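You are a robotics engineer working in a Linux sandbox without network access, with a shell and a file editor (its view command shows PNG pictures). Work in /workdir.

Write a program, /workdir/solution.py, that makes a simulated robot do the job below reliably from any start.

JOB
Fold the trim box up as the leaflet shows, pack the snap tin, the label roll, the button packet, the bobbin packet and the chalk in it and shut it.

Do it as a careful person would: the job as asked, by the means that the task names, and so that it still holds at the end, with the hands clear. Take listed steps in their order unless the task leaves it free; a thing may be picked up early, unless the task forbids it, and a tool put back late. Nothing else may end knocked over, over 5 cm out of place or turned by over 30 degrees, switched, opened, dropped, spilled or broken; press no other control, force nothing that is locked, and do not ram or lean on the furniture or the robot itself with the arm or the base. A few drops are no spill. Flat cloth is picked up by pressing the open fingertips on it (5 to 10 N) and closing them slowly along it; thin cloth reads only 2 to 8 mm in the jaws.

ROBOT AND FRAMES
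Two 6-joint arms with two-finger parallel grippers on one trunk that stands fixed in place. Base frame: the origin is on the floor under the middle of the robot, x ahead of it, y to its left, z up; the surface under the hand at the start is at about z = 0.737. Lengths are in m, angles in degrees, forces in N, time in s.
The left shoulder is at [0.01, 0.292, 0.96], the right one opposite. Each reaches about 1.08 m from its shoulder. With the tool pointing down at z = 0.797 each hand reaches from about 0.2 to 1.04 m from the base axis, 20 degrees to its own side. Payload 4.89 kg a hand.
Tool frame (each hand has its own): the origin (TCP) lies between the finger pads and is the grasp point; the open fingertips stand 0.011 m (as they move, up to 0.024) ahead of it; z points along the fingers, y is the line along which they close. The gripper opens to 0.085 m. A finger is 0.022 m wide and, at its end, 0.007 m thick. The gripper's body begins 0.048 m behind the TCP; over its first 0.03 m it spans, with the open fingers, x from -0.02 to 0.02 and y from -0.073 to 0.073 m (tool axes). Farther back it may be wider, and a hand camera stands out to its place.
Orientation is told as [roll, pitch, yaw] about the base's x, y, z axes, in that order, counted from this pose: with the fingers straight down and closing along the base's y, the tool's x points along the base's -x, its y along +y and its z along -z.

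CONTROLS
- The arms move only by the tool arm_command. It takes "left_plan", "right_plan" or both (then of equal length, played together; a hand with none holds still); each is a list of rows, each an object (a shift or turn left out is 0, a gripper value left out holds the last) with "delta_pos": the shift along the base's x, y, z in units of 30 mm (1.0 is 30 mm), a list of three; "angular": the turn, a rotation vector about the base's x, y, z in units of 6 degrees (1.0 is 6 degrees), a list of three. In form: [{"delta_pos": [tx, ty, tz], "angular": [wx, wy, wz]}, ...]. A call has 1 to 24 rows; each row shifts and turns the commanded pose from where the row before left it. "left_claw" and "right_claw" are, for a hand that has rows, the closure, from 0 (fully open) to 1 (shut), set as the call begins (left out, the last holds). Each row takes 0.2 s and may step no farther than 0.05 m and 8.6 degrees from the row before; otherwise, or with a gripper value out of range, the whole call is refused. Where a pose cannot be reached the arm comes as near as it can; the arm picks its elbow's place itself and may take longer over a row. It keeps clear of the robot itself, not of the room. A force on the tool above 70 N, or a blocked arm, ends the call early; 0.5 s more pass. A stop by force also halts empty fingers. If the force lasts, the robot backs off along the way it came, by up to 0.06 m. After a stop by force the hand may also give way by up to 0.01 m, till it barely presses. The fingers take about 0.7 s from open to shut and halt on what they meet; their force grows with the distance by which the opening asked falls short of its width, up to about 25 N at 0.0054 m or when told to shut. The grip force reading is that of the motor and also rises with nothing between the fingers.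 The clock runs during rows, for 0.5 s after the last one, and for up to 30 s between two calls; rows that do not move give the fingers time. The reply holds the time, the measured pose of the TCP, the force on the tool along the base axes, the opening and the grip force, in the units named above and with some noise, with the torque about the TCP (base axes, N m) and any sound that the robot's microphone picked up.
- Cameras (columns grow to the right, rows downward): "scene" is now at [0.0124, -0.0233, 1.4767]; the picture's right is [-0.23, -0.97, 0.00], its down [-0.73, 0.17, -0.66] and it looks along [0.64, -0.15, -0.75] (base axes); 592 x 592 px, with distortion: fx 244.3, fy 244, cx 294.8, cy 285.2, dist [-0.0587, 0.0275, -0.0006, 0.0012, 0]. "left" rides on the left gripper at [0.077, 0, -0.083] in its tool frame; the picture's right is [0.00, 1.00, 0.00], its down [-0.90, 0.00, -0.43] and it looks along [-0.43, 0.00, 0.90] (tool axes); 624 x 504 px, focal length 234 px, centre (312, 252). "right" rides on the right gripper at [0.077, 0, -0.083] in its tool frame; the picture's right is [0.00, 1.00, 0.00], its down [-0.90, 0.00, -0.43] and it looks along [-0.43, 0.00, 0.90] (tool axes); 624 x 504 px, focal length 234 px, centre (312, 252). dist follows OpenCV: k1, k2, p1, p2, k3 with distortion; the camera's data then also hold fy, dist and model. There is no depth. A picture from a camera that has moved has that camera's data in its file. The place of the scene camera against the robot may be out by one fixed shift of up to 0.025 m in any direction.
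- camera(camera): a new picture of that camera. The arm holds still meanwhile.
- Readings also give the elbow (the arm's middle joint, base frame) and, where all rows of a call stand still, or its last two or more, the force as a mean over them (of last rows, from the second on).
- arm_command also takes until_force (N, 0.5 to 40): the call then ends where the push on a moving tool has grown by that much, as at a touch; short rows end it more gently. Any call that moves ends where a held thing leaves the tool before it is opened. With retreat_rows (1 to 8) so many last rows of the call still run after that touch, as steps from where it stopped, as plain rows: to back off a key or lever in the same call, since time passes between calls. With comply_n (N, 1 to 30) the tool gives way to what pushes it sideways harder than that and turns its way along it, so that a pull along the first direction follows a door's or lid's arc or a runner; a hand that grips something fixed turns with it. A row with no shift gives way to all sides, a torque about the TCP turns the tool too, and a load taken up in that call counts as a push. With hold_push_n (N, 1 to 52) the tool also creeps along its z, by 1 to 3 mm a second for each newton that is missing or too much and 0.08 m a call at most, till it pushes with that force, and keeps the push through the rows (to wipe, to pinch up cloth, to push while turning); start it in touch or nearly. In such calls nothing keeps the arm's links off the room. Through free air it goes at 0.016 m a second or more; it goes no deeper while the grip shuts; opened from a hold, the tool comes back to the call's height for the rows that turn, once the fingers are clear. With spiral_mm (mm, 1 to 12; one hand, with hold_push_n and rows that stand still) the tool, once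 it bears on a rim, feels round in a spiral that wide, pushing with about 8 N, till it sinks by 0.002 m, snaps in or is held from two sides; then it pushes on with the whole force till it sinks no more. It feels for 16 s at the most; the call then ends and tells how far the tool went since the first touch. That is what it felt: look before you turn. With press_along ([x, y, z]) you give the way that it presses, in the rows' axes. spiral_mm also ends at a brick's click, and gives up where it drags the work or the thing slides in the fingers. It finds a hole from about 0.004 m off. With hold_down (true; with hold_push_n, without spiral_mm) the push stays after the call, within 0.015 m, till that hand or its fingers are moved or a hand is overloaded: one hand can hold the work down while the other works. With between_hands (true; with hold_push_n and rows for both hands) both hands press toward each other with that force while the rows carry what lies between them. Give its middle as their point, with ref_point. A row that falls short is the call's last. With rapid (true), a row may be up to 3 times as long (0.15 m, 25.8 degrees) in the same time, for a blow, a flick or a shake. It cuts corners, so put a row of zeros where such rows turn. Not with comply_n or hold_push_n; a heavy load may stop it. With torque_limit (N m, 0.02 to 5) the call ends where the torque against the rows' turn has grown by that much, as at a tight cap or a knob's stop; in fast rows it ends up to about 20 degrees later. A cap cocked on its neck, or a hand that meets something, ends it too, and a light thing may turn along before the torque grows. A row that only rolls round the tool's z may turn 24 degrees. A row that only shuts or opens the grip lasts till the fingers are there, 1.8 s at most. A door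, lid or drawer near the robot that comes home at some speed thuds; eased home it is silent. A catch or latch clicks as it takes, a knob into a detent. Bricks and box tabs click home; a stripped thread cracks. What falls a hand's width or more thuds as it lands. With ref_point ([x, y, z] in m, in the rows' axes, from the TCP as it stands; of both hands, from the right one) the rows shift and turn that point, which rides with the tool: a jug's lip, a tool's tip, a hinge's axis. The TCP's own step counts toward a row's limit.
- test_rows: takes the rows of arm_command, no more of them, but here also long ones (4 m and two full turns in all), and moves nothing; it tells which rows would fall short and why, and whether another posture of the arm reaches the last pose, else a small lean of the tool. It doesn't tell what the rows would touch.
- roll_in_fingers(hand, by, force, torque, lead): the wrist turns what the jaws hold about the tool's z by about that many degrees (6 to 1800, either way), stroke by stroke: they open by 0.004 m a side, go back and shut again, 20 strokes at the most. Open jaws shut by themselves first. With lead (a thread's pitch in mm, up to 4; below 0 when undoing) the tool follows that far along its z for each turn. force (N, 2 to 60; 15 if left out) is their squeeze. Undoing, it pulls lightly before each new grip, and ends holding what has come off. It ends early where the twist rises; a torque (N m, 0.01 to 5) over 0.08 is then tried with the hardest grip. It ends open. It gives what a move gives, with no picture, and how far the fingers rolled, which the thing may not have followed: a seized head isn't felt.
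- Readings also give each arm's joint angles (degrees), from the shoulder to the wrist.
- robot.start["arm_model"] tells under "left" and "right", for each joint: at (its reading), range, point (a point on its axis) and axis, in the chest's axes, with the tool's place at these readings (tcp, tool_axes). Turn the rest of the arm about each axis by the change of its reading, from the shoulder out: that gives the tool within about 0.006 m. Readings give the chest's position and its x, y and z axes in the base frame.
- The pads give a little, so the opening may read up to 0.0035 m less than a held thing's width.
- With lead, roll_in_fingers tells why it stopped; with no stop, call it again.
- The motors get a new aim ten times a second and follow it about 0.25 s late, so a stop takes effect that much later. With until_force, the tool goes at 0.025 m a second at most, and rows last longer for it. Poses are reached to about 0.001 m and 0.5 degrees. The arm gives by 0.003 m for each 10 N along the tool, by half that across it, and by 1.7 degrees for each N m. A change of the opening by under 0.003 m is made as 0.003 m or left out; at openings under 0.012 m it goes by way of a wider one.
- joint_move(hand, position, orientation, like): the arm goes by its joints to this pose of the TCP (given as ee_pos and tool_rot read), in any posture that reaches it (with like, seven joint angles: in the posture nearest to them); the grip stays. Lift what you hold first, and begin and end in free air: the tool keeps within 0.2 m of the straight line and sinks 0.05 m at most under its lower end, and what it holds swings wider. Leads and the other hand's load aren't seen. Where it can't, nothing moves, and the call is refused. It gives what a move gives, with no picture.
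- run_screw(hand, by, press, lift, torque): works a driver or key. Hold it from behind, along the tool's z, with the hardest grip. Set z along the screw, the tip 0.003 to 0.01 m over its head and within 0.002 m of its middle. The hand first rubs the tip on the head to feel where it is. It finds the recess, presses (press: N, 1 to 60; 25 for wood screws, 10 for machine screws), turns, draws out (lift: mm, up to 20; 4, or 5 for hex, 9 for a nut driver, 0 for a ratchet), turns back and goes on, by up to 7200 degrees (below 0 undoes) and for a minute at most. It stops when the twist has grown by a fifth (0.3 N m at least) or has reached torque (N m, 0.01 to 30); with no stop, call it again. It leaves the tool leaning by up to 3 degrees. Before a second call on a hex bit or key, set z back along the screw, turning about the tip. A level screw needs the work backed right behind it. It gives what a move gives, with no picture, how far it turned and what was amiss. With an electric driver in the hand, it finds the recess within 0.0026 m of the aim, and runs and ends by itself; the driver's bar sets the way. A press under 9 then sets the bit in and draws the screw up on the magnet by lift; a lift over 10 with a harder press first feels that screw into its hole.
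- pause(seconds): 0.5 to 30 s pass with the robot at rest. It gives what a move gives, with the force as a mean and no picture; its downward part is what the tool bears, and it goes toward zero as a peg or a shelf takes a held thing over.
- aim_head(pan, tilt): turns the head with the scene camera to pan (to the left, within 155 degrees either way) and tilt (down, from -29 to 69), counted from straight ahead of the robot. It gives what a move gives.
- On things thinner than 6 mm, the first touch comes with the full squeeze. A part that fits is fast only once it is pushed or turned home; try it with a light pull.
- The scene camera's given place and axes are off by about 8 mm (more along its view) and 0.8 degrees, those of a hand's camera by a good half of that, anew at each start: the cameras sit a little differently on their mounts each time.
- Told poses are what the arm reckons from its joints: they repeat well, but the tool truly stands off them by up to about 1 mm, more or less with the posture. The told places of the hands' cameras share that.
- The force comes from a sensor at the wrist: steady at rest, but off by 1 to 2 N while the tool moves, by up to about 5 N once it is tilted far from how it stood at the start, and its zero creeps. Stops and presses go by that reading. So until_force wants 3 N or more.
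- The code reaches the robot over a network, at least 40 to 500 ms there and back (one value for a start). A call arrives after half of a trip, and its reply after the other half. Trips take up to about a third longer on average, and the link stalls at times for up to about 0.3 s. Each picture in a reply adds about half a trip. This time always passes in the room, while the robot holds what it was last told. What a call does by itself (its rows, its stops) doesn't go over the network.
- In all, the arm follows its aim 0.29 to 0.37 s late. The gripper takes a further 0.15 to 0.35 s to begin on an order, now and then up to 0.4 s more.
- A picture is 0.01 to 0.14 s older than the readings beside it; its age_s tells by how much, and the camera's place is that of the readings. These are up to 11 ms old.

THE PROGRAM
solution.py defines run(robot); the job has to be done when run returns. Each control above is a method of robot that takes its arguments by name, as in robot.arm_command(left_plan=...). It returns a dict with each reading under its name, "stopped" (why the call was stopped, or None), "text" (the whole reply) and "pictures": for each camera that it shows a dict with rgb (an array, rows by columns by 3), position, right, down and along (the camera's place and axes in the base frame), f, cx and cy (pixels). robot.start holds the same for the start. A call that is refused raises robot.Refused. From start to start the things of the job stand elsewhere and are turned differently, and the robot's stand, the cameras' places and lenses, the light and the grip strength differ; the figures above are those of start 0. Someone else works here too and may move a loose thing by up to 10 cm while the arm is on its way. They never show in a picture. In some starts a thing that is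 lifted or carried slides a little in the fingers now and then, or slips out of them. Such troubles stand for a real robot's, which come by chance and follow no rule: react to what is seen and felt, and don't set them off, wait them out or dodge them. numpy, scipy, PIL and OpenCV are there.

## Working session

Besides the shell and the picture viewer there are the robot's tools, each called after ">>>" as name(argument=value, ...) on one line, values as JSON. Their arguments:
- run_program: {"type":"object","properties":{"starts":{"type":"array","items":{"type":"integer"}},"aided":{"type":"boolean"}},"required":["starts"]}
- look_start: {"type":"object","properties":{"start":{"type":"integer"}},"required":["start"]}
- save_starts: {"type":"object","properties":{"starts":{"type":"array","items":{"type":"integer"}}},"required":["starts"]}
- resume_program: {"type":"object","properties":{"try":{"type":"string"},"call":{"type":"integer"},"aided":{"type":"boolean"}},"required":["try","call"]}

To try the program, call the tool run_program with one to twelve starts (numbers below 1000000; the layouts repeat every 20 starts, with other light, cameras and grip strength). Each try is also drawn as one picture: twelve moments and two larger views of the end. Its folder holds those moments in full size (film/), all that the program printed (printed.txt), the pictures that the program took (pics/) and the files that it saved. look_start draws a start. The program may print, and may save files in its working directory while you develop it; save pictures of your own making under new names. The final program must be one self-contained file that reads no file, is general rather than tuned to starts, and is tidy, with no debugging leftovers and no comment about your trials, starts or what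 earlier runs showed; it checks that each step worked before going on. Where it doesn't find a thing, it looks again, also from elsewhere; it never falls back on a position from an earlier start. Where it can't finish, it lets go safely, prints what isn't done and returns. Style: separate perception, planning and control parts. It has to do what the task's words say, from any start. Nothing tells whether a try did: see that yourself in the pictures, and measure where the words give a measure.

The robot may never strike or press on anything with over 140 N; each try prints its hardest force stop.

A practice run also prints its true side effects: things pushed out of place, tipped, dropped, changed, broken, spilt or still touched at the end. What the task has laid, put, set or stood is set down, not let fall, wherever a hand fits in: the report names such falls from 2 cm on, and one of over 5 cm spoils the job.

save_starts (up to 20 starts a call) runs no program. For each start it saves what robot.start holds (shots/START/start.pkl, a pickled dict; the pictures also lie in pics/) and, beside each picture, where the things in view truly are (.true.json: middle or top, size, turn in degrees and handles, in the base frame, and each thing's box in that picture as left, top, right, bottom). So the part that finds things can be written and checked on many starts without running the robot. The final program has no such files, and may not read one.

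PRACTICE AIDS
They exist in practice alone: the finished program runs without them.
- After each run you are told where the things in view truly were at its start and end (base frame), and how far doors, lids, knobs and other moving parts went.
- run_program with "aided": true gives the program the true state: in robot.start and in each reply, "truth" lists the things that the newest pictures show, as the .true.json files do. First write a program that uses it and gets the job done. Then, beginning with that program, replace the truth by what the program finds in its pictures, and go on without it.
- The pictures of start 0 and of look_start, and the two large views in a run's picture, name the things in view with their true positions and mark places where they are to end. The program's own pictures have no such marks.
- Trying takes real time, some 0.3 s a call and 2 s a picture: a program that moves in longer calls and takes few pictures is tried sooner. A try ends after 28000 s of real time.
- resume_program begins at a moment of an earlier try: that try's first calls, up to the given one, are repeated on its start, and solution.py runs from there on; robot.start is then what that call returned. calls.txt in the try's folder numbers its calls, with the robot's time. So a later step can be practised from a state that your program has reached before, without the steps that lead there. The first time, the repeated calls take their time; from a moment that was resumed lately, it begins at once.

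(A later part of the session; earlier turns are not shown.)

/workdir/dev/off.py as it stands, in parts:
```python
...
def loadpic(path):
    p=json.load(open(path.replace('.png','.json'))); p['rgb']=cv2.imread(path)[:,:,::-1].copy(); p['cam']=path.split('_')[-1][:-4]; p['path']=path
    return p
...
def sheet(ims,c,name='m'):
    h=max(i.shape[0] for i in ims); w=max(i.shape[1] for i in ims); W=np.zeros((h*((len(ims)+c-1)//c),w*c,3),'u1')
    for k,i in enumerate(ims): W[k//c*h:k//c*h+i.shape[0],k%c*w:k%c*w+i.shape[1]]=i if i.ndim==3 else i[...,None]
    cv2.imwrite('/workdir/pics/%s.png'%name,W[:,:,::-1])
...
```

>>> run_program(starts=[200,201,202,203,204,205,206,207,208,209])

```text
start 200: the program ran to its end; ended at 833 s after 454 calls; force stops 0; side effects: none; picture: runs/063_start200/film.png
truly, at the start (base frame, m): trim box middle [0.723, -0.139, 0.737], turned -12.0 degrees; snap tin middle [0.541, -0.258, 0.745], turned 96.0 degrees; trim box inside top [0.723, -0.137, 0.739], turned -12.0 degrees; label roll middle [0.608, 0.227, 0.746], turned 0.0 degrees; button packet middle [0.54, -0.416, 0.746], turned 133.0 degrees; bobbin packet middle [0.622, -0.542, 0.746], turned 12.0 degrees; chalk middle [0.88, 0.251, 0.744], turned 30.0 degrees; trim box left lid wing middle [0.666, 0.098, 0.737], turned to 0.0 degrees (shut 90.0, open 0.0); trim box left back ear middle [0.633, -0.007, 0.737], turned to 0.0 degrees (shut 90.0, open 0.0); trim box inner wall middle [0.688, -0.3, 0.737], turned to 0.0 degrees (shut 90.0, open 0.0); trim box lid middle [0.768, 0.072, 0.737], turned to 0.0 degrees (shut 90.0, open 0.0); trim box wall top middle [0.694, -0.274, 0.737], turned to -0.0 degrees (shut 90.0, open 0.0); trim box lid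 flap middle [0.789, 0.171, 0.737], turned to 0.0 degrees (shut 90.0, open 0.0); trim box back wall middle [0.746, -0.031, 0.737], turned to -0.0 degrees (shut 90.0, open 0.0); trim box front wall middle [0.7, -0.247, 0.737], turned to -0.0 degrees (shut 90.0, open 0.0); trim box left side middle [0.61, -0.115, 0.737], turned to 0.0 degrees (shut 90.0, open 0.0)
truly, at the end (base frame, m): trim box lid middle [0.654, -0.093, 0.785], turned to 92.2 degrees (shut 90.0, open 0.0); trim box left lid wing middle [0.568, -0.095, 0.766], turned to 93.4 degrees (shut 90.0, open 0.0); trim box left side middle [0.562, -0.098, 0.762], turned to 89.3 degrees (shut 90.0, open 0.0); trim box left back ear middle [0.591, -0.015, 0.762], turned to 89.5 degrees (shut 90.0, open 0.0); trim box wall top middle [0.653, -0.183, 0.785], turned to 90.6 degrees (shut 90.0, open 0.0); trim box back wall middle [0.656, -0.012, 0.762], turned to 88.5 degrees (shut 90.0, open 0.0); trim box lid flap middle [0.653, -0.175, 0.764], turned to 87.6 degrees (shut 90.0, open 0.0); trim box inner wall middle [0.653, -0.179, 0.762], turned to 88.5 degrees (shut 90.0, open 0.0); trim box front wall middle [0.653, -0.186, 0.762], turned to 89.4 degrees (shut 90.0, open 0.0); trim box right side middle [0.746, -0.101, 0.762], turned to 89.3 degrees (shut 90.0, open 0.0); leaflet middle [1.036, -0.029, 0.869], turned -92.0 degrees
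truly, parts that move: trim box left lid wing turns from 90 (shut) to 0 (open) degrees: 0 at the start, 0 to 156.6 on the way, 93.4 at the end; trim box left back ear turns from 90 (shut) to 0 (open) degrees: 0 at the start, -51.4 to 156 on the way, 89.5 at the end; trim box inner wall turns from 90 (shut) to 0 (open) degrees: 0 at the start, -1 to 109.5 on the way, 88.5 at the end; trim box lid turns from 90 (shut) to 0 (open) degrees: 0 at the start, 0 to 92.2 on the way, 92.2 at the end; trim box wall top turns from 90 (shut) to 0 (open) degrees: -0 at the start, -0.1 to 98.8 on the way, 90.6 at the end; trim box lid flap turns from 90 (shut) to 0 (open) degrees: 0 at the start, 0 to 115.6 on the way, 87.6 at the end; trim box back wall turns from 90 (shut) to 0 (open) degrees: -0 at the start, -0.1 to 90.6 on the way, 88.5 at the end; trim box front wall turns from 90 (shut) to 0 (open) degrees: -0 at the start, -0 to 90.6 on the way, 89.4 at the end
The box is folded, packed and shut.

start 201: the program ran to its end; ended at 868 s after 473 calls; force stops 0; side effects: none; picture: runs/063_start201/film.png
truly, at the start (base frame, m): trim box middle [0.811, -0.01, 0.741], turned 6.0 degrees; snap tin middle [0.791, -0.304, 0.749], turned -26.0 degrees; trim box inside top [0.811, -0.009, 0.742], turned 6.0 degrees; label roll middle [0.883, 0.436, 0.749], turned -41.0 degrees; button packet middle [0.896, -0.273, 0.749], turned 79.0 degrees; bobbin packet middle [0.99, -0.317, 0.75], turned -125.0 degrees; chalk middle [0.935, 0.339, 0.748], turned 171.0 degrees; trim box left lid wing middle [0.685, 0.198, 0.741], turned to 0.0 degrees (shut 90.0, open 0.0); trim box lid flap middle [0.78, 0.306, 0.741], turned to 0.0 degrees (shut 90.0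, open 0.0); trim box left back ear middle [0.685, 0.088, 0.741], turned to 0.0 degrees (shut 90.0, open 0.0); trim box lid middle [0.79, 0.205, 0.741], turned to 0.0 degrees (shut 90.0, open 0.0); trim box left front ear middle [0.707, -0.133, 0.741], turned to -0.0 degrees (shut 90.0, open 0.0); trim box back wall middle [0.8, 0.1, 0.741], turned to -0.0 degrees (shut 90.0, open 0.0); trim box inner wall middle [0.827, -0.175, 0.741], turned to 0.0 degrees (shut 90.0, open 0.0); trim box wall top middle [0.825, -0.148, 0.741], turned to -0.0 degrees (shut 90.0, open 0.0); trim box front wall middle [0.822, -0.121, 0.741], turned to -0.0 degrees (shut 90.0, open 0.0)
truly, at the end (base frame, m): trim box lid middle [0.748, 0.005, 0.788], turned to 92.8 degrees (shut 90.0, open 0.0); trim box left lid wing middle [0.661, 0.002, 0.769], turned to 92.1 degrees (shut 90.0, open 0.0); trim box left side middle [0.656, -0.002, 0.765], turned to 89.5 degrees (shut 90.0, open 0.0); trim box wall top middle [0.747, -0.086, 0.789], turned to 91.0 degrees (shut 90.0, open 0.0); trim box back wall middle [0.748, 0.085, 0.765], turned to 87.8 degrees (shut 90.0, open 0.0); trim box lid flap middle [0.747, -0.078, 0.767], turned to 86.9 degrees (shut 90.0, open 0.0); trim box inner wall middle [0.747, -0.082, 0.765], turned to 88.1 degrees (shut 90.0, open 0.0); trim box front wall middle [0.747, -0.089, 0.765], turned to 89.4 degrees (shut 90.0, open 0.0); trim box right side middle [0.839, -0.003, 0.765], turned to 89.3 degrees (shut 90.0, open 0.0); leaflet middle [1.109, 0.09, 0.872], turned -95.0 degrees
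truly, parts that move: trim box left lid wing turns from 90 (shut) to 0 (open) degrees: 0 at the start, 0 to 154.4 on the way, 92.1 at the end; trim box lid flap turns from 90 (shut) to 0 (open) degrees: 0 at the start, 0 to 115.1 on the way, 86.9 at the end; trim box left back ear turns from 90 (shut) to 0 (open) degrees: 0 at the start, -54.7 to 158.2 on the way, 89.4 at the end; trim box lid turns from 90 (shut) to 0 (open) degrees: 0 at the start, 0 to 92.8 on the way, 92.8 at the end; trim box left front ear turns from 90 (shut) to 0 (open) degrees: -0 at the start, -54.7 to 149.4 on the way, 89.6 at the end; trim box back wall turns from 90 (shut) to 0 (open) degrees: -0 at the start, -0.1 to 90.6 on the way, 87.8 at the end; trim box inner wall turns from 90 (shut) to 0 (open) degrees: 0 at the start, -1.4 to 108 on the way, 88.1 at the end; trim box wall top turns from 90 (shut) to 0 (open) degrees: -0 at the start, -0.1 to 99 on the way, 91 at the end
Trying again: the button packet is not in the fingers.
The box is folded, packed and shut.

start 202: the program ran to its end; ended at 841 s after 428 calls; force stops 0; side effects: none; picture: runs/063_start202/film.png
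truly, at the start (base frame, m): trim box middle [0.584, -0.109, 0.737], turned -20.0 degrees; snap tin middle [0.495, -0.381, 0.745], turned 94.0 degrees; trim box inside top [0.584, -0.107, 0.739], turned -20.0 degrees; label roll middle [0.668, 0.364, 0.746], turned -176.0 degrees; button packet middle [0.407, -0.339, 0.746], turned -57.0 degrees; bobbin packet middle [0.788, -0.352, 0.746], turned -9.0 degrees; chalk middle [0.895, 0.278, 0.744], turned 126.0 degrees; trim box lid flap middle [0.692, 0.189, 0.737], turned to 0.0 degrees (shut 90.0, open 0.0); trim box lid middle [0.657, 0.095, 0.737], turned to 0.0 degrees (shut 90.0, open 0.0); trim box left lid wing middle [0.559, 0.133, 0.737], turned to 0.0 degrees (shut 90.0, open 0.0); trim box right lid wing middle [0.758, 0.062, 0.737], turned to 0.0 degrees (shut 90.0, open 0.0); trim box inner wall middle [0.527, -0.264, 0.737], turned to 0.0 degrees (shut 90.0, open 0.0); trim box wall top middle [0.537, -0.239, 0.737], turned to -0.0 degrees (shut 90.0, open 0.0); trim box back wall middle [0.621, -0.005, 0.737], turned to -0.0 degrees (shut 90.0, open 0.0); trim box front wall middle [0.546, -0.213, 0.737], turned to -0.0 degrees (shut 90.0, open 0.0); trim box left back ear middle [0.513, 0.034, 0.737], turned to 0.0 degrees (shut 90.0, open 0.0)
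truly, at the end (base frame, m): trim box lid middle [0.602, -0.093, 0.784], turned to 93.5 degrees (shut 90.0, open 0.0); trim box left lid wing middle [0.515, -0.094, 0.765], turned to 91.5 degrees (shut 90.0, open 0.0); trim box left side middle [0.51, -0.098, 0.762], turned to 89.4 degrees (shut 90.0, open 0.0); trim box wall top middle [0.6, -0.184, 0.785], turned to 91.0 degrees (shut 90.0, open 0.0); trim box back wall middle [0.603, -0.013, 0.762], turned to 87.5 degrees (shut 90.0, open 0.0); trim box lid flap middle [0.6, -0.176, 0.763], turned to 86.2 degrees (shut 90.0, open 0.0); trim box inner wall middle [0.6, -0.18, 0.762], turned to 88.1 degrees (shut 90.0, open 0.0); trim box front wall middle [0.599, -0.187, 0.762], turned to 89.4 degrees (shut 90.0, open 0.0); trim box right side middle [0.693, -0.103, 0.762], turned to 89.7 degrees (shut 90.0, open 0.0); leaflet middle [0.954, -0.061, 0.869], turned -93.0 degrees
truly, parts that move: trim box lid flap turns from 90 (shut) to 0 (open) degrees: 0 at the start, 0 to 116.5 on the way, 86.2 at the end; trim box lid turns from 90 (shut) to 0 (open) degrees: 0 at the start, -0.1 to 93.5 on the way, 93.5 at the end; trim box left lid wing turns from 90 (shut) to 0 (open) degrees: 0 at the start, 0 to 153.5 on the way, 91.5 at the end; trim box right lid wing turns from 90 (shut) to 0 (open) degrees: 0 at the start, 0 to 156.8 on the way, 93.6 at the end; trim box inner wall turns from 90 (shut) to 0 (open) degrees: 0 at the start, -1.4 to 108.2 on the way, 88.1 at the end; trim box wall top turns from 90 (shut) to 0 (open) degrees: -0 at the start, -0.1 to 99.2 on the way, 91 at the end; trim box back wall turns from 90 (shut) to 0 (open) degrees: -0 at the start, -0.1 to 90.6 on the way, 87.5 at the end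; trim box front wall turns from 90 (shut) to 0 (open) degrees: -0 at the start, -0 to 90.9 on the way, 89.4 at the end
The box is folded, packed and shut.

start 203: the program ran to its end; ended at 773 s after 439 calls; force stops 0; side effects: none; picture: runs/063_start203/film.png
truly, at the start (base frame, m): trim box middle [0.746, 0.084, 0.751], turned 16.0 degrees; snap tin middle [0.662, -0.219, 0.759], turned -177.0 degrees; trim box inside top [0.745, 0.086, 0.752], turned 16.0 degrees; label roll middle [0.99, 0.494, 0.759], turned 82.0 degrees; button packet middle [0.737, -0.271, 0.759], turned -180.0 degrees; bobbin packet middle [0.884, -0.197, 0.76], turned -143.0 degrees; chalk middle [0.773, 0.522, 0.758], turned -161.0 degrees; trim box lid middle [0.685, 0.292, 0.751], turned to 0.0 degrees (shut 90.0, open 0.0); trim box lid flap middle [0.656, 0.389, 0.751], turned to 0.0 degrees (shut 90.0, open 0.0); trim box right lid wing middle [0.785, 0.324, 0.751], turned to 0.0 degrees (shut 90.0, open 0.0); trim box left lid wing middle [0.583, 0.265, 0.751], turned to 0.0 degrees (shut 90.0, open 0.0); trim box back wall middle [0.714, 0.191, 0.751], turned to -0.0 degrees (shut 90.0, open 0.0); trim box right back ear middle [0.825, 0.222, 0.751], turned to 0.0 degrees (shut 90.0, open 0.0); trim box left back ear middle [0.604, 0.158, 0.751], turned to 0.0 degrees (shut 90.0, open 0.0); trim box left front ear middle [0.666, -0.056, 0.751], turned to -0.0 degrees (shut 90.0, open 0.0); trim box right side middle [0.857, 0.117, 0.751], turned to 0.0 degrees (shut 90.0, open 0.0)
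truly, at the end (base frame, m): trim box lid middle [0.694, 0.055, 0.798], turned to 92.7 degrees (shut 90.0, open 0.0); trim box left lid wing middle [0.608, 0.051, 0.779], turned to 93.7 degrees (shut 90.0, open 0.0); trim box left side middle [0.602, 0.047, 0.775], turned to 89.3 degrees (shut 90.0, open 0.0); trim box wall top middle [0.695, -0.036, 0.799], turned to 91.1 degrees (shut 90.0, open 0.0); trim box back wall middle [0.693, 0.135, 0.775], turned to 88.0 degrees (shut 90.0, open 0.0); trim box lid flap middle [0.695, -0.028, 0.777], turned to 87.0 degrees (shut 90.0, open 0.0); trim box inner wall middle [0.695, -0.032, 0.775], turned to 88.1 degrees (shut 90.0, open 0.0); trim box front wall middle [0.695, -0.039, 0.775], turned to 89.4 degrees (shut 90.0, open 0.0); trim box right side middle [0.785, 0.049, 0.775], turned to 89.3 degrees (shut 90.0, open 0.0); leaflet middle [1.076, -0.03, 0.882], turned -83.0 degrees
truly, parts that move: trim box lid turns from 90 (shut) to 0 (open) degrees: 0 at the start, 0 to 92.7 on the way, 92.7 at the end; trim box lid flap turns from 90 (shut) to 0 (open) degrees: 0 at the start, 0 to 116.4 on the way, 87 at the end; trim box right lid wing turns from 90 (shut) to 0 (open) degrees: 0 at the start, 0 to 159.2 on the way, 95 at the end; trim box left lid wing turns from 90 (shut) to 0 (open) degrees: 0 at the start, 0 to 157.1 on the way, 93.7 at the end; trim box back wall turns from 90 (shut) to 0 (open) degrees: -0 at the start, -0.1 to 90.6 on the way, 88 at the end; trim box right back ear turns from 90 (shut) to 0 (open) degrees: 0 at the start, -35.3 to 158.6 on the way, 89.4 at the end; trim box left back ear turns from 90 (shut) to 0 (open) degrees: 0 at the start, -52 to 155.8 on the way, 89.4 at the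 end; trim box left front ear turns from 90 (shut) to 0 (open) degrees: -0 at the start, -52 to 148.8 on the way, 89.6 at the end
The box is folded, packed and shut.

start 204: the program ran to its end; ended at 853 s after 431 calls; force stops 0; side effects: none; picture: runs/063_start204/film.png
truly, at the start (base frame, m): trim box middle [0.799, -0.03, 0.736], turned 21.0 degrees; snap tin middle [0.858, -0.3, 0.744], turned 144.0 degrees; trim box inside top [0.798, -0.028, 0.737], turned 21.0 degrees; label roll middle [0.913, 0.305, 0.744], turned 174.0 degrees; button packet middle [0.645, -0.339, 0.744], turned -87.0 degrees; bobbin packet middle [0.696, -0.429, 0.745], turned 174.0 degrees; chalk middle [0.918, 0.427, 0.743], turned 164.0 degrees; trim box left front ear middle [0.732, -0.176, 0.736], turned to -0.0 degrees (shut 90.0, open 0.0); trim box left side middle [0.691, -0.071, 0.736], turned to 0.0 degrees (shut 90.0, open 0.0); trim box wall top middle [0.849, -0.159, 0.736], turned to -0.0 degrees (shut 90.0, open 0.0); trim box front wall middle [0.839, -0.133, 0.736], turned to -0.0 degrees (shut 90.0, open 0.0); trim box inner wall middle [0.858, -0.184, 0.736], turned to 0.0 degrees (shut 90.0, open 0.0); trim box left back ear middle [0.652, 0.032, 0.736], turned to 0.0 degrees (shut 90.0, open 0.0)
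truly, at the end (base frame, m): trim box lid middle [0.705, 0.031, 0.782], turned to 93.6 degrees (shut 90.0, open 0.0); trim box left lid wing middle [0.619, 0.027, 0.764], turned to 93.6 degrees (shut 90.0, open 0.0); trim box left side middle [0.614, 0.022, 0.76], turned to 89.4 degrees (shut 90.0, open 0.0); trim box wall top middle [0.706, -0.06, 0.784], turned to 91.3 degrees (shut 90.0, open 0.0); trim box back wall middle [0.704, 0.111, 0.76], turned to 87.6 degrees (shut 90.0, open 0.0); trim box lid flap middle [0.706, -0.052, 0.761], turned to 86.1 degrees (shut 90.0, open 0.0); trim box inner wall middle [0.706, -0.056, 0.76], turned to 87.9 degrees (shut 90.0, open 0.0); trim box front wall middle [0.706, -0.063, 0.76], turned to 89.4 degrees (shut 90.0, open 0.0); trim box right side middle [0.796, 0.025, 0.76], turned to 90.8 degrees (shut 90.0, open 0.0); leaflet middle [1.068, -0.036, 0.867], turned -81.0 degrees
truly, parts that move: trim box left front ear turns from 90 (shut) to 0 (open) degrees: -0 at the start, -49.3 to 149.6 on the way, 89.6 at the end; trim box left side turns from 90 (shut) to 0 (open) degrees: 0 at the start, 0 to 151.9 on the way, 89.4 at the end; trim box wall top turns from 90 (shut) to 0 (open) degrees: -0 at the start, -0.1 to 99 on the way, 91.3 at the end; trim box front wall turns from 90 (shut) to 0 (open) degrees: -0 at the start, -0 to 90.9 on the way, 89.4 at the end; trim box inner wall turns from 90 (shut) to 0 (open) degrees: 0 at the start, -1.3 to 108.8 on the way, 87.9 at the end; trim box left back ear turns from 90 (shut) to 0 (open) degrees: 0 at the start, -49.2 to 155.9 on the way, 89.4 at the end; trim box back wall turns from 90 (shut) to 0 (open) degrees: -0 at the start, -0.1 to 90.6 on the way, 87.6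 at the end; trim box lid turns from 90 (shut) to 0 (open) degrees: 0 at the start, -0.1 to 93.6 on the way, 93.6 at the end
The box is folded, packed and shut.

start 205: the program ran to its end; ended at 1227 s after 578 calls; force stops 0; side effects: none; picture: runs/063_start205/film.png
truly, at the start (base frame, m): trim box middle [0.683, 0.009, 0.744], turned 9.0 degrees; snap tin middle [0.654, -0.256, 0.752], turned 71.0 degrees; trim box inside top [0.683, 0.011, 0.745], turned 9.0 degrees; label roll middle [0.554, 0.38, 0.752], turned 65.0 degrees; button packet middle [0.548, -0.209, 0.752], turned 149.0 degrees; bobbin packet middle [0.834, -0.306, 0.753], turned 7.0 degrees; chalk middle [0.791, 0.458, 0.751], turned 22.0 degrees; trim box left front ear middle [0.587, -0.121, 0.744], turned to -0.0 degrees (shut 90.0, open 0.0); trim box inner wall middle [0.71, -0.154, 0.744], turned to 0.0 degrees (shut 90.0, open 0.0); trim box wall top middle [0.706, -0.127, 0.744], turned to -0.0 degrees (shut 90.0, open 0.0); trim box front wall middle [0.701, -0.1, 0.744], turned to -0.0 degrees (shut 90.0, open 0.0); trim box left lid wing middle [0.543, 0.208, 0.744], turned to 0.0 degrees (shut 90.0, open 0.0); trim box left back ear middle [0.551, 0.099, 0.744], turned to 0.0 degrees (shut 90.0, open 0.0); trim box lid middle [0.647, 0.222, 0.744], turned to 0.0 degrees (shut 90.0, open 0.0); trim box left side middle [0.569, -0.01, 0.744], turned to 0.0 degrees (shut 90.0, open 0.0); trim box back wall middle [0.665, 0.118, 0.744], turned to -0.0 degrees (shut 90.0, open 0.0)
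truly, at the end (base frame, m): trim box middle [0.653, 0.096, 0.744], turned -1.0 degrees; trim box back wall middle [0.655, 0.183, 0.768], turned to 87.4 degrees (shut 90.0, open 0.0); trim box lid middle [0.653, 0.103, 0.79], turned to 93.3 degrees (shut 90.0, open 0.0); trim box wall top middle [0.651, 0.012, 0.792], turned to 90.8 degrees (shut 90.0, open 0.0); trim box front wall middle [0.651, 0.009, 0.768], turned to 89.4 degrees (shut 90.0, open 0.0); trim box lid flap middle [0.651, 0.021, 0.77], turned to 86.3 degrees (shut 90.0, open 0.0); trim box left lid wing middle [0.567, 0.102, 0.772], turned to 93.9 degrees (shut 90.0, open 0.0); trim box right side middle [0.744, 0.094, 0.768], turned to 90.7 degrees (shut 90.0, open 0.0); trim box left side middle [0.561, 0.098, 0.768], turned to 89.3 degrees (shut 90.0, open 0.0); leaflet middle [0.989, -0.04, 0.875], turned -105.0 degrees
truly, parts that move: trim box left front ear turns from 90 (shut) to 0 (open) degrees: -0 at the start, -56.6 to 149 on the way, 89.6 at the end; trim box inner wall turns from 90 (shut) to 0 (open) degrees: 0 at the start, -0.9 to 107.5 on the way, 88.4 at the end; trim box wall top turns from 90 (shut) to 0 (open) degrees: -0 at the start, -0.1 to 99 on the way, 90.8 at the end; trim box front wall turns from 90 (shut) to 0 (open) degrees: -0 at the start, -0 to 90.7 on the way, 89.4 at the end; trim box left lid wing turns from 90 (shut) to 0 (open) degrees: 0 at the start, 0 to 157.4 on the way, 93.9 at the end; trim box left back ear turns from 90 (shut) to 0 (open) degrees: 0 at the start, -56.5 to 156.2 on the way, 89.4 at the end; trim box lid turns from 90 (shut) to 0 (open) degrees: 0 at the start, 0 to 93.4 on the way, 93.3 at the end; trim box left side turns from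 90 (shut) to 0 (open) degrees: 0 at the start, 0 to 154 on the way, 89.3 at the end
Trying again: stopped in row 5 (right hand): the held thing left the tool; the commanded pose is now the measured one.
Trying again to shut the lid: the lid does not follow the hand.
Trying again to shut the lid: the lid does not follow the hand.
Trying again to shut the lid: the lid does not follow the hand.
Stopped: the step did not work in several tries. Not done: shut the lid.

start 206: the program ran to its end; ended at 791 s after 451 calls; force stops 0; side effects: none; picture: runs/063_start206/film.png
truly, at the start (base frame, m): trim box middle [0.706, 0.001, 0.75], turned -20.0 degrees; snap tin middle [0.784, -0.383, 0.758], turned 98.0 degrees; trim box inside top [0.707, 0.003, 0.752], turned -20.0 degrees; label roll middle [0.569, 0.175, 0.759], turned -135.0 degrees; button packet middle [0.552, -0.216, 0.759], turned 33.0 degrees; bobbin packet middle [0.678, -0.284, 0.759], turned -47.0 degrees; chalk middle [0.755, 0.407, 0.757], turned 5.0 degrees; trim box left lid wing middle [0.682, 0.243, 0.75], turned to 0.0 degrees (shut 90.0, open 0.0); trim box left back ear middle [0.635, 0.144, 0.75], turned to 0.0 degrees (shut 90.0, open 0.0); trim box lid middle [0.78, 0.204, 0.75], turned to 0.0 degrees (shut 90.0, open 0.0); trim box lid flap middle [0.815, 0.299, 0.75], turned to 0.0 degrees (shut 90.0, open 0.0); trim box inner wall middle [0.649, -0.154, 0.75], turned to 0.0 degrees (shut 90.0, open 0.0); trim box back wall middle [0.744, 0.105, 0.75], turned to -0.0 degrees (shut 90.0, open 0.0); trim box wall top middle [0.659, -0.129, 0.75], turned to -0.0 degrees (shut 90.0, open 0.0); trim box left side middle [0.597, 0.041, 0.75], turned to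 0.0 degrees (shut 90.0, open 0.0); trim box front wall middle [0.668, -0.103, 0.75], turned to -0.0 degrees (shut 90.0, open 0.0)
truly, at the end (base frame, m): trim box lid middle [0.669, 0.081, 0.797], turned to 93.1 degrees (shut 90.0, open 0.0); trim box left lid wing middle [0.583, 0.086, 0.778], turned to 92.9 degrees (shut 90.0, open 0.0); trim box left side middle [0.577, 0.082, 0.774], turned to 89.3 degrees (shut 90.0, open 0.0); trim box left back ear middle [0.611, 0.163, 0.775], turned to 89.4 degrees (shut 90.0, open 0.0); trim box wall top middle [0.661, -0.008, 0.798], turned to 91.1 degrees (shut 90.0, open 0.0); trim box back wall middle [0.676, 0.162, 0.774], turned to 87.9 degrees (shut 90.0, open 0.0); trim box lid flap middle [0.662, 0.0, 0.776], turned to 86.6 degrees (shut 90.0, open 0.0); trim box inner wall middle [0.662, -0.005, 0.775], turned to 88.0 degrees (shut 90.0, open 0.0); trim box front wall middle [0.661, -0.012, 0.774], turned to 89.4 degrees (shut 90.0, open 0.0); trim box right side middle [0.76, 0.067, 0.774], turned to 89.8 degrees (shut 90.0, open 0.0); leaflet middle [1.008, 0.055, 0.881], turned -106.0 degrees
truly, parts that move: trim box left lid wing turns from 90 (shut) to 0 (open) degrees: 0 at the start, 0 to 155.8 on the way, 92.9 at the end; trim box left back ear turns from 90 (shut) to 0 (open) degrees: 0 at the start, -56.5 to 157.5 on the way, 89.4 at the end; trim box lid turns from 90 (shut) to 0 (open) degrees: 0 at the start, -0.1 to 93.1 on the way, 93.1 at the end; trim box lid flap turns from 90 (shut) to 0 (open) degrees: 0 at the start, 0 to 116 on the way, 86.6 at the end; trim box inner wall turns from 90 (shut) to 0 (open) degrees: 0 at the start, -1 to 108.7 on the way, 88 at the end; trim box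 back wall turns from 90 (shut) to 0 (open) degrees: -0 at the start, -0.1 to 90.6 on the way, 87.9 at the end; trim box wall top turns from 90 (shut) to 0 (open) degrees: -0 at the start, -0.1 to 98.8 on the way, 91.1 at the end; trim box left side turns from 90 (shut) to 0 (open) degrees: 0 at the start, 0 to 154 on the way, 89.3 at the end
The box is folded, packed and shut.

start 207: the program ran to its end; ended at 795 s after 452 calls; force stops 0; side effects: none; picture: runs/063_start207/film.png
truly, at the start (base frame, m): trim box middle [0.639, 0.172, 0.742], turned -155.0 degrees; snap tin middle [0.957, -0.143, 0.75], turned -52.0 degrees; trim box inside top [0.64, 0.171, 0.743], turned -155.0 degrees; label roll middle [0.519, 0.433, 0.75], turned -126.0 degrees; button packet middle [0.873, -0.2, 0.75], turned 67.0 degrees; bobbin packet middle [0.735, -0.334, 0.751], turned -171.0 degrees; chalk middle [0.658, 0.469, 0.749], turned 10.0 degrees; trim box inner wall middle [0.57, 0.323, 0.742], turned to 0.0 degrees (shut 90.0, open 0.0); trim box wall top middle [0.582, 0.298, 0.742], turned to -0.0 degrees (shut 90.0, open 0.0); trim box front wall middle [0.593, 0.273, 0.742], turned to -0.0 degrees (shut 90.0, open 0.0); trim box left front ear middle [0.697, 0.323, 0.742], turned to -0.0 degrees (shut 90.0, open 0.0); trim box right front ear middle [0.487, 0.227, 0.742], turned to -0.0 degrees (shut 90.0, open 0.0); trim box left side middle [0.744, 0.22, 0.742], turned to 0.0 degrees (shut 90.0, open 0.0); trim box right side middle [0.534, 0.124, 0.742], turned to 0.0 degrees (shut 90.0, open 0.0)
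truly, at the end (base frame, m): trim box lid middle [0.657, 0.096, 0.789], turned to 93.1 degrees (shut 90.0, open 0.0); trim box right lid wing middle [0.571, 0.086, 0.77], turned to 92.2 degrees (shut 90.0, open 0.0); trim box right side middle [0.565, 0.09, 0.766], turned to 89.3 degrees (shut 90.0, open 0.0); trim box wall top middle [0.644, 0.185, 0.79], turned to 91.0 degrees (shut 90.0, open 0.0); trim box right back ear middle [0.604, 0.011, 0.766], turned to 89.4 degrees (shut 90.0, open 0.0); trim box back wall middle [0.668, 0.016, 0.766], turned to 87.5 degrees (shut 90.0, open 0.0); trim box right front ear middle [0.582, 0.176, 0.766], turned to 89.6 degrees (shut 90.0, open 0.0); trim box lid flap middle [0.645, 0.177, 0.768], turned to 86.6 degrees (shut 90.0, open 0.0); trim box inner wall middle [0.644, 0.182, 0.766], turned to 88.1 degrees (shut 90.0, open 0.0); trim box front wall middle [0.643, 0.189, 0.766], turned to 89.4 degrees (shut 90.0, open 0.0); trim box left side middle [0.747, 0.116, 0.766], turned to 89.3 degrees (shut 90.0, open 0.0); leaflet middle [0.985, 0.24, 0.873], turned -71.0 degrees
truly, parts that move: trim box inner wall turns from 90 (shut) to 0 (open) degrees: 0 at the start, -1 to 108.5 on the way, 88.1 at the end; trim box wall top turns from 90 (shut) to 0 (open) degrees: -0 at the start, -0.1 to 98.4 on the way, 91 at the end; trim box front wall turns from 90 (shut) to 0 (open) degrees: -0 at the start, -0 to 90 on the way, 89.4 at the end; trim box left front ear turns from 90 (shut) to 0 (open) degrees: -0 at the start, -35.6 to 146.4 on the way, 89.6 at the end; trim box right front ear turns from 90 (shut) to 0 (open) degrees: -0 at the start, -50.2 to 148.8 on the way, 89.6 at the end; trim box left side turns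 from 90 (shut) to 0 (open) degrees: 0 at the start, 0 to 148.5 on the way, 89.3 at the end; trim box right side turns from 90 (shut) to 0 (open) degrees: 0 at the start, 0 to 152.1 on the way, 89.3 at the end; trim box right back ear turns from 90 (shut) to 0 (open) degrees: 0 at the start, -50.1 to 155.4 on the way, 89.4 at the end
The box is folded, packed and shut.

start 208: the program ran to its end; ended at 827 s after 428 calls; force stops 0; side effects: none; picture: runs/063_start208/film.png
truly, at the start (base frame, m): trim box middle [0.692, -0.073, 0.748], turned 12.0 degrees; snap tin middle [0.877, -0.319, 0.756], turned 24.0 degrees; trim box inside top [0.692, -0.071, 0.75], turned 12.0 degrees; label roll middle [0.726, 0.37, 0.757], turned -150.0 degrees; button packet middle [0.761, -0.325, 0.757], turned 36.0 degrees; bobbin packet middle [0.669, -0.472, 0.757], turned 52.0 degrees; chalk middle [0.86, 0.203, 0.755], turned -155.0 degrees; trim box lid flap middle [0.627, 0.238, 0.748], turned to 0.0 degrees (shut 90.0, open 0.0); trim box left lid wing middle [0.544, 0.121, 0.748], turned to 0.0 degrees (shut 90.0, open 0.0); trim box lid middle [0.648, 0.139, 0.748], turned to 0.0 degrees (shut 90.0, open 0.0); trim box inner wall middle [0.726, -0.234, 0.748], turned to 0.0 degrees (shut 90.0, open 0.0); trim box wall top middle [0.72, -0.208, 0.748], turned to -0.0 degrees (shut 90.0, open 0.0); trim box left front ear middle [0.602, -0.206, 0.748], turned to -0.0 degrees (shut 90.0, open 0.0); trim box right lid wing middle [0.751, 0.164, 0.748], turned to 0.0 degrees (shut 90.0, open 0.0); trim box left back ear middle [0.557, 0.012, 0.748], turned to 0.0 degrees (shut 90.0, open 0.0); trim box back wall middle [0.67, 0.036, 0.748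], turned to -0.0 degrees (shut 90.0, open 0.0)
truly, at the end (base frame, m): trim box lid middle [0.642, -0.044, 0.795], turned to 92.8 degrees (shut 90.0, open 0.0); trim box left lid wing middle [0.557, -0.048, 0.776], turned to 93.7 degrees (shut 90.0, open 0.0); trim box left side middle [0.551, -0.051, 0.773], turned to 89.3 degrees (shut 90.0, open 0.0); trim box left back ear middle [0.577, 0.032, 0.773], turned to 89.4 degrees (shut 90.0, open 0.0); trim box wall top middle [0.643, -0.134, 0.796], turned to 90.4 degrees (shut 90.0, open 0.0); trim box back wall middle [0.642, 0.037, 0.773], turned to 88.2 degrees (shut 90.0, open 0.0); trim box lid flap middle [0.643, -0.126, 0.774], turned to 87.0 degrees (shut 90.0, open 0.0); trim box inner wall middle [0.643, -0.13, 0.773], turned to 88.7 degrees (shut 90.0, open 0.0); trim box front wall middle [0.643, -0.137, 0.773], turned to 89.4 degrees (shut 90.0, open 0.0); trim box right side middle [0.734, -0.05, 0.773], turned to 89.5 degrees (shut 90.0, open 0.0); leaflet middle [1.03, -0.057, 0.88], turned -85.0 degrees
truly, parts that move: trim box lid flap turns from 90 (shut) to 0 (open) degrees: 0 at the start, 0 to 118.4 on the way, 87 at the end; trim box left lid wing turns from 90 (shut) to 0 (open) degrees: 0 at the start, 0 to 157.5 on the way, 93.7 at the end; trim box lid turns from 90 (shut) to 0 (open) degrees: 0 at the start, -0.4 to 92.8 on the way, 92.8 at the end; trim box inner wall turns from 90 (shut) to 0 (open) degrees: 0 at the start, -1.1 to 108.8 on the way, 88.7 at the end; trim box wall top turns from 90 (shut) to 0 (open) degrees: -0 at the start, -0.1 to 98.8 on the way, 90.4 at the end; trim box left front ear turns from 90 (shut) to 0 (open) degrees: -0 at the start, -57.5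 to 150.7 on the way, 89.6 at the end; trim box right lid wing turns from 90 (shut) to 0 (open) degrees: 0 at the start, 0 to 157.5 on the way, 94 at the end; trim box left back ear turns from 90 (shut) to 0 (open) degrees: 0 at the start, -57.5 to 155.7 on the way, 89.4 at the end
The box is folded, packed and shut.

start 209: the program ran to its end; ended at 846 s after 469 calls; force stops 0; side effects: none; picture: runs/063_start209/film.png
truly, at the start (base frame, m): trim box middle [0.76, -0.044, 0.749], turned -23.0 degrees; snap tin middle [0.695, -0.342, 0.757], turned 14.0 degrees; trim box inside top [0.76, -0.042, 0.751], turned -23.0 degrees; label roll middle [0.649, 0.434, 0.758], turned 56.0 degrees; button packet middle [0.785, -0.443, 0.758], turned 78.0 degrees; bobbin packet middle [0.897, -0.372, 0.758], turned -93.0 degrees; chalk middle [0.661, 0.306, 0.756], turned 22.0 degrees; trim box left back ear middle [0.696, 0.103, 0.749], turned to 0.0 degrees (shut 90.0, open 0.0); trim box left side middle [0.653, 0.001, 0.749], turned to 0.0 degrees (shut 90.0, open 0.0); trim box left lid wing middle [0.748, 0.199, 0.749], turned to 0.0 degrees (shut 90.0, open 0.0); trim box left front ear middle [0.609, -0.102, 0.749], turned to -0.0 degrees (shut 90.0, open 0.0); trim box inner wall middle [0.695, -0.196, 0.749], turned to 0.0 degrees (shut 90.0, open 0.0); trim box back wall middle [0.803, 0.058, 0.749], turned to -0.0 degrees (shut 90.0, open 0.0); trim box wall top middle [0.706, -0.171, 0.749], turned to -0.0 degrees (shut 90.0, open 0.0); trim box lid middle [0.844, 0.155, 0.749], turned to 0.0 degrees (shut 90.0, open 0.0); trim box front wall middle [0.716, -0.146, 0.749], turned to -0.0 degrees (shut 90.0, open 0.0)
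truly, at the end (base frame, m): trim box lid middle [0.747, 0.004, 0.796], turned to 92.8 degrees (shut 90.0, open 0.0); trim box left lid wing middle [0.661, 0.002, 0.778], turned to 93.3 degrees (shut 90.0, open 0.0); trim box left side middle [0.655, -0.001, 0.774], turned to 89.3 degrees (shut 90.0, open 0.0); trim box wall top middle [0.746, -0.086, 0.797], turned to 90.8 degrees (shut 90.0, open 0.0); trim box back wall middle [0.748, 0.085, 0.774], turned to 87.9 degrees (shut 90.0, open 0.0); trim box lid flap middle [0.746, -0.078, 0.776], turned to 86.9 degrees (shut 90.0, open 0.0); trim box inner wall middle [0.746, -0.082, 0.774], turned to 88.4 degrees (shut 90.0, open 0.0); trim box front wall middle [0.746, -0.089, 0.774], turned to 89.4 degrees (shut 90.0, open 0.0); trim box right side middle [0.838, -0.003, 0.774], turned to 89.3 degrees (shut 90.0, open 0.0); leaflet middle [1.088, -0.122, 0.881], turned -86.0 degrees
truly, parts that move: trim box left back ear turns from 90 (shut) to 0 (open) degrees: 0 at the start, -47.8 to 156.6 on the way, 89.4 at the end; trim box left side turns from 90 (shut) to 0 (open) degrees: 0 at the start, 0 to 151.5 on the way, 89.3 at the end; trim box left lid wing turns from 90 (shut) to 0 (open) degrees: 0 at the start, 0 to 156.5 on the way, 93.3 at the end; trim box left front ear turns from 90 (shut) to 0 (open) degrees: -0 at the start, -47.8 to 148.1 on the way, 89.6 at the end; trim box inner wall turns from 90 (shut) to 0 (open) degrees: 0 at the start, -1.1 to 108.2 on the way, 88.4 at the end; trim box back wall turns from 90 (shut) to 0 (open) degrees: -0 at the start, -0.1 to 90.6 on the way, 87.9 at the end; trim box wall top turns from 90 (shut) to 0 (open) degrees: -0 at the start, -0.1 to 98.8 on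 the way, 90.8 at the end; trim box lid turns from 90 (shut) to 0 (open) degrees: 0 at the start, 0 to 92.8 on the way, 92.8 at the end
Trying again: the button packet is not in the fingers.
The box is folded, packed and shut.
```

View /workdir/runs/063_start205/film.png

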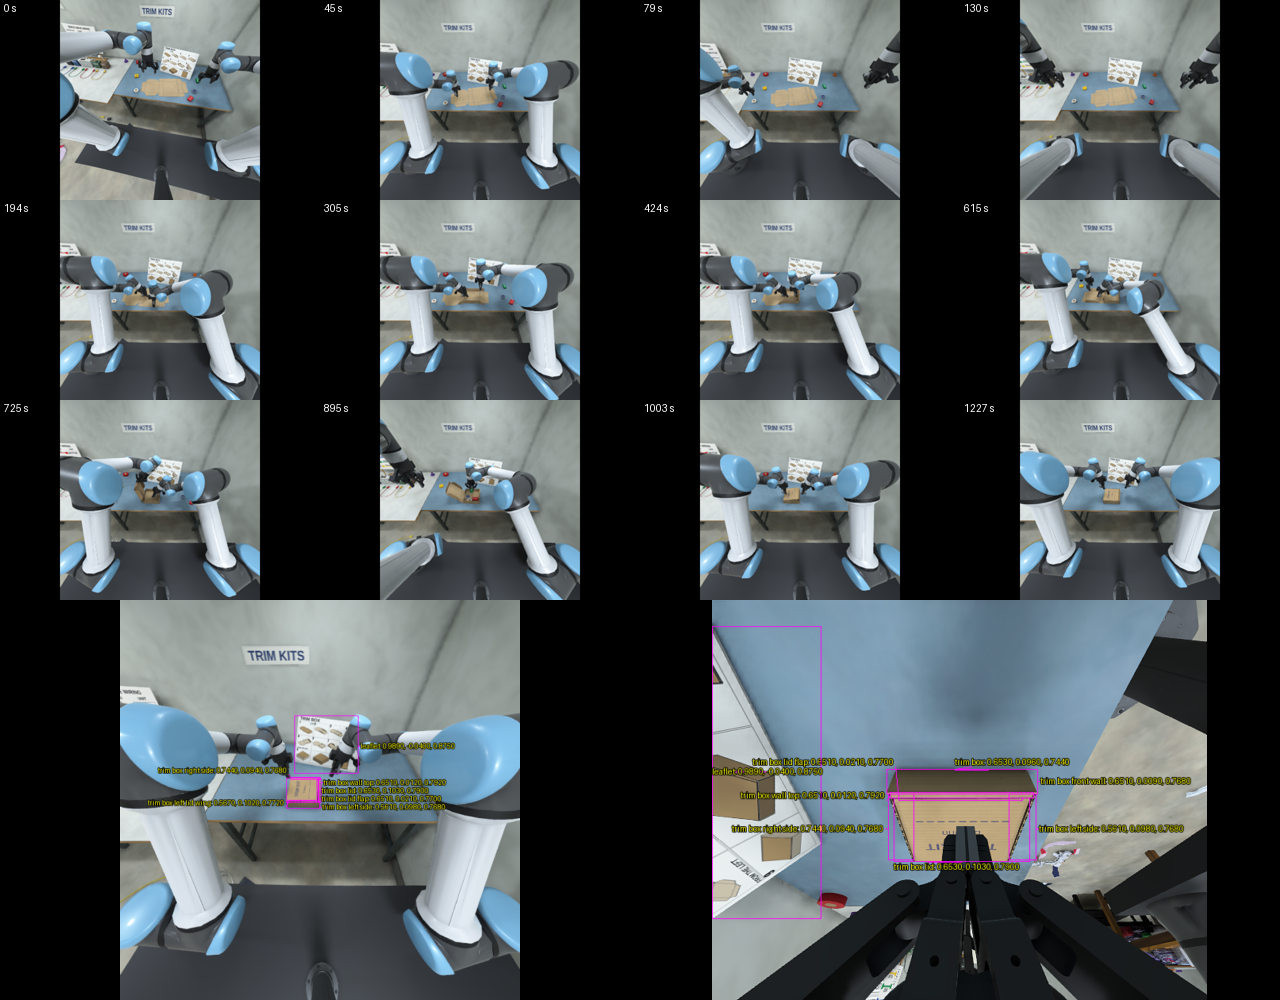

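```bash
cd /workdir; ls runs/063_start205; ls runs/063_start205/pics | grep png | tr '\n' ' '; grep -n "held thing\|left the" runs/063_start205/calls.txt | head; sed -n '1,5p' runs/063_start205/calls.txt | cut -c1-300; cat dev/mont.py; cat dev/off.py
```

```text
calls.txt
film
film.png
pics
printed.txt
solution.py
000_left.png 000_right.png 000_scene.png 005_scene.png 009_right.png 010_left.png 014_right.png 015_left.png 019_right.png 020_left.png 025_right.png 026_left.png 038_scene.png 042_left.png 054_left.png 060_right.png 070_right.png 073_right.png 085_right.png 091_left.png 102_left.png 106_right.png 107_left.png 116_right.png 117_left.png 122_right.png 147_right.png 148_left.png 153_right.png 177_right.png 178_left.png 182_right.png 186_right.png 198_right.png 199_left.png 203_right.png 208_right.png 258_right.png 268_right.png 269_left.png 274_left.png 287_right.png 288_left.png 291_left.png 297_left.png 323_right.png 324_left.png 330_left.png 355_right.png 356_left.png 362_left.png 384_right.png 385_left.png 389_left.png 403_right.png 404_left.png 416_right.png 417_left.png 422_right.png 431_right.png 437_left.png 447_left.png 453_right.png 462_right.png 465_right.png 475_right.png 480_left.png 491_left.png 494_scene.png 497_right.png 498_left.png 501_right.png 513_right.png 529_right.png 530_left.png 533_right.png 544_right.png 548_right.png 552_right.png 556_right.png 560_right.png 561_left.png 569_right.png 570_left.png 573_right.png 584_right.png 588_right.png 592_right.png 596_right.png 600_right.png 601_left.png 610_right.png 611_left.png 614_right.png 624_right.png 628_right.png 632_right.png 636_right.png 1 2.7 s arm_command
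2 4.3 s pause
3 5.8 s aim_head
4 6.3 s camera
5 10.9 s arm_command
import sys,glob,os
from PIL import Image,ImageDraw
d=sorted(glob.glob('/workdir/runs/*'))[-1]
a=sys.argv[1:]
if a and a[0].startswith('r'): d=glob.glob('/workdir/runs/%03d*'%int(a[0][1:]))[0]; a=a[1:]
fs=sorted(glob.glob(d+'/pics/*.png'),key=lambda f:int(os.path.basename(f).split('_')[0]))
fs=[f for f in fs if not os.path.basename(f).startswith('000')]
if len(a)==1 and a[0].startswith('-'): fs=fs[int(a[0]):]
elif a: fs=[f for f in fs if str(int(os.path.basename(f).split('_')[0])) in a]
c=min(3,len(fs)) if len(fs)!=4 else 2; w,h=520,420
W=Image.new('RGB',(w*c,h*((len(fs)+c-1)//c)))
for i,f in enumerate(fs):
    im=Image.open(f)
    if 'scene' in f: im=im.crop((190,215,420,400))
    im=im.resize((w,h),Image.LANCZOS); ImageDraw.Draw(im).text((3,3),os.path.basename(f),fill=(255,255,0)); W.paste(im,(i%c*w,i//c*h))
W.save('/workdir/pics/m.png')
import os,glob,json,pickle,sys
_c=os.getcwd(); os.chdir('/tmp')
for f in sorted(glob.glob('/workdir/src/[0-9]*.py'))+['/workdir/src/dev.py']: exec(compile(open(f).read(),f,'exec'))
os.chdir(_c)
def log(*a): print(*a)
def loadpic(path):
    p=json.load(open(path.replace('.png','.json'))); p['rgb']=cv2.imread(path)[:,:,::-1].copy(); p['cam']=path.split('_')[-1][:-4]; p['path']=path
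    return p
def rundata(d):
    fs=sorted(glob.glob(d+'/pics/*.png'),key=lambda f:int(os.path.basename(f).split('_')[0])); fs=[f for f in fs if not os.path.basename(f).startswith('000')]
    ts=sorted(glob.glob(d+'/truth_*.pkl'),key=lambda f:int(f.split('_')[-1][:-4])); out=[]
    for i,f in enumerate(fs):
        p=loadpic(f)
        if len(ts)==len(fs): p['truth']=pickle.load(open(ts[i],'rb')); p['call']=int(ts[i].split('_')[-1][:-4])
        out.append(p)
    return out
def sheet(ims,c,name='m'):
    h=max(i.shape[0] for i in ims); w=max(i.shape[1] for i in ims); W=np.zeros((h*((len(ims)+c-1)//c),w*c,3),'u1')
    for k,i in enumerate(ims): W[k//c*h:k//c*h+i.shape[0],k%c*w:k%c*w+i.shape[1]]=i if i.ndim==3 else i[...,None]
    cv2.imwrite('/workdir/pics/%s.png'%name,W[:,:,::-1])
def state(d,n): return pickle.load(open(d+'/state_%d.pkl'%n,'rb'))
```

```bash
cd /workdir && python3 - <<'E'
exec(open('dev/off.py').read())
d='runs/063_start205/pics/'
sheet([loadpic(d+n+'.png')['rgb'] for n in ('529_right','530_left','533_right','070_right','073_right','501_right')],3)
E
```

```text
(no output)
```

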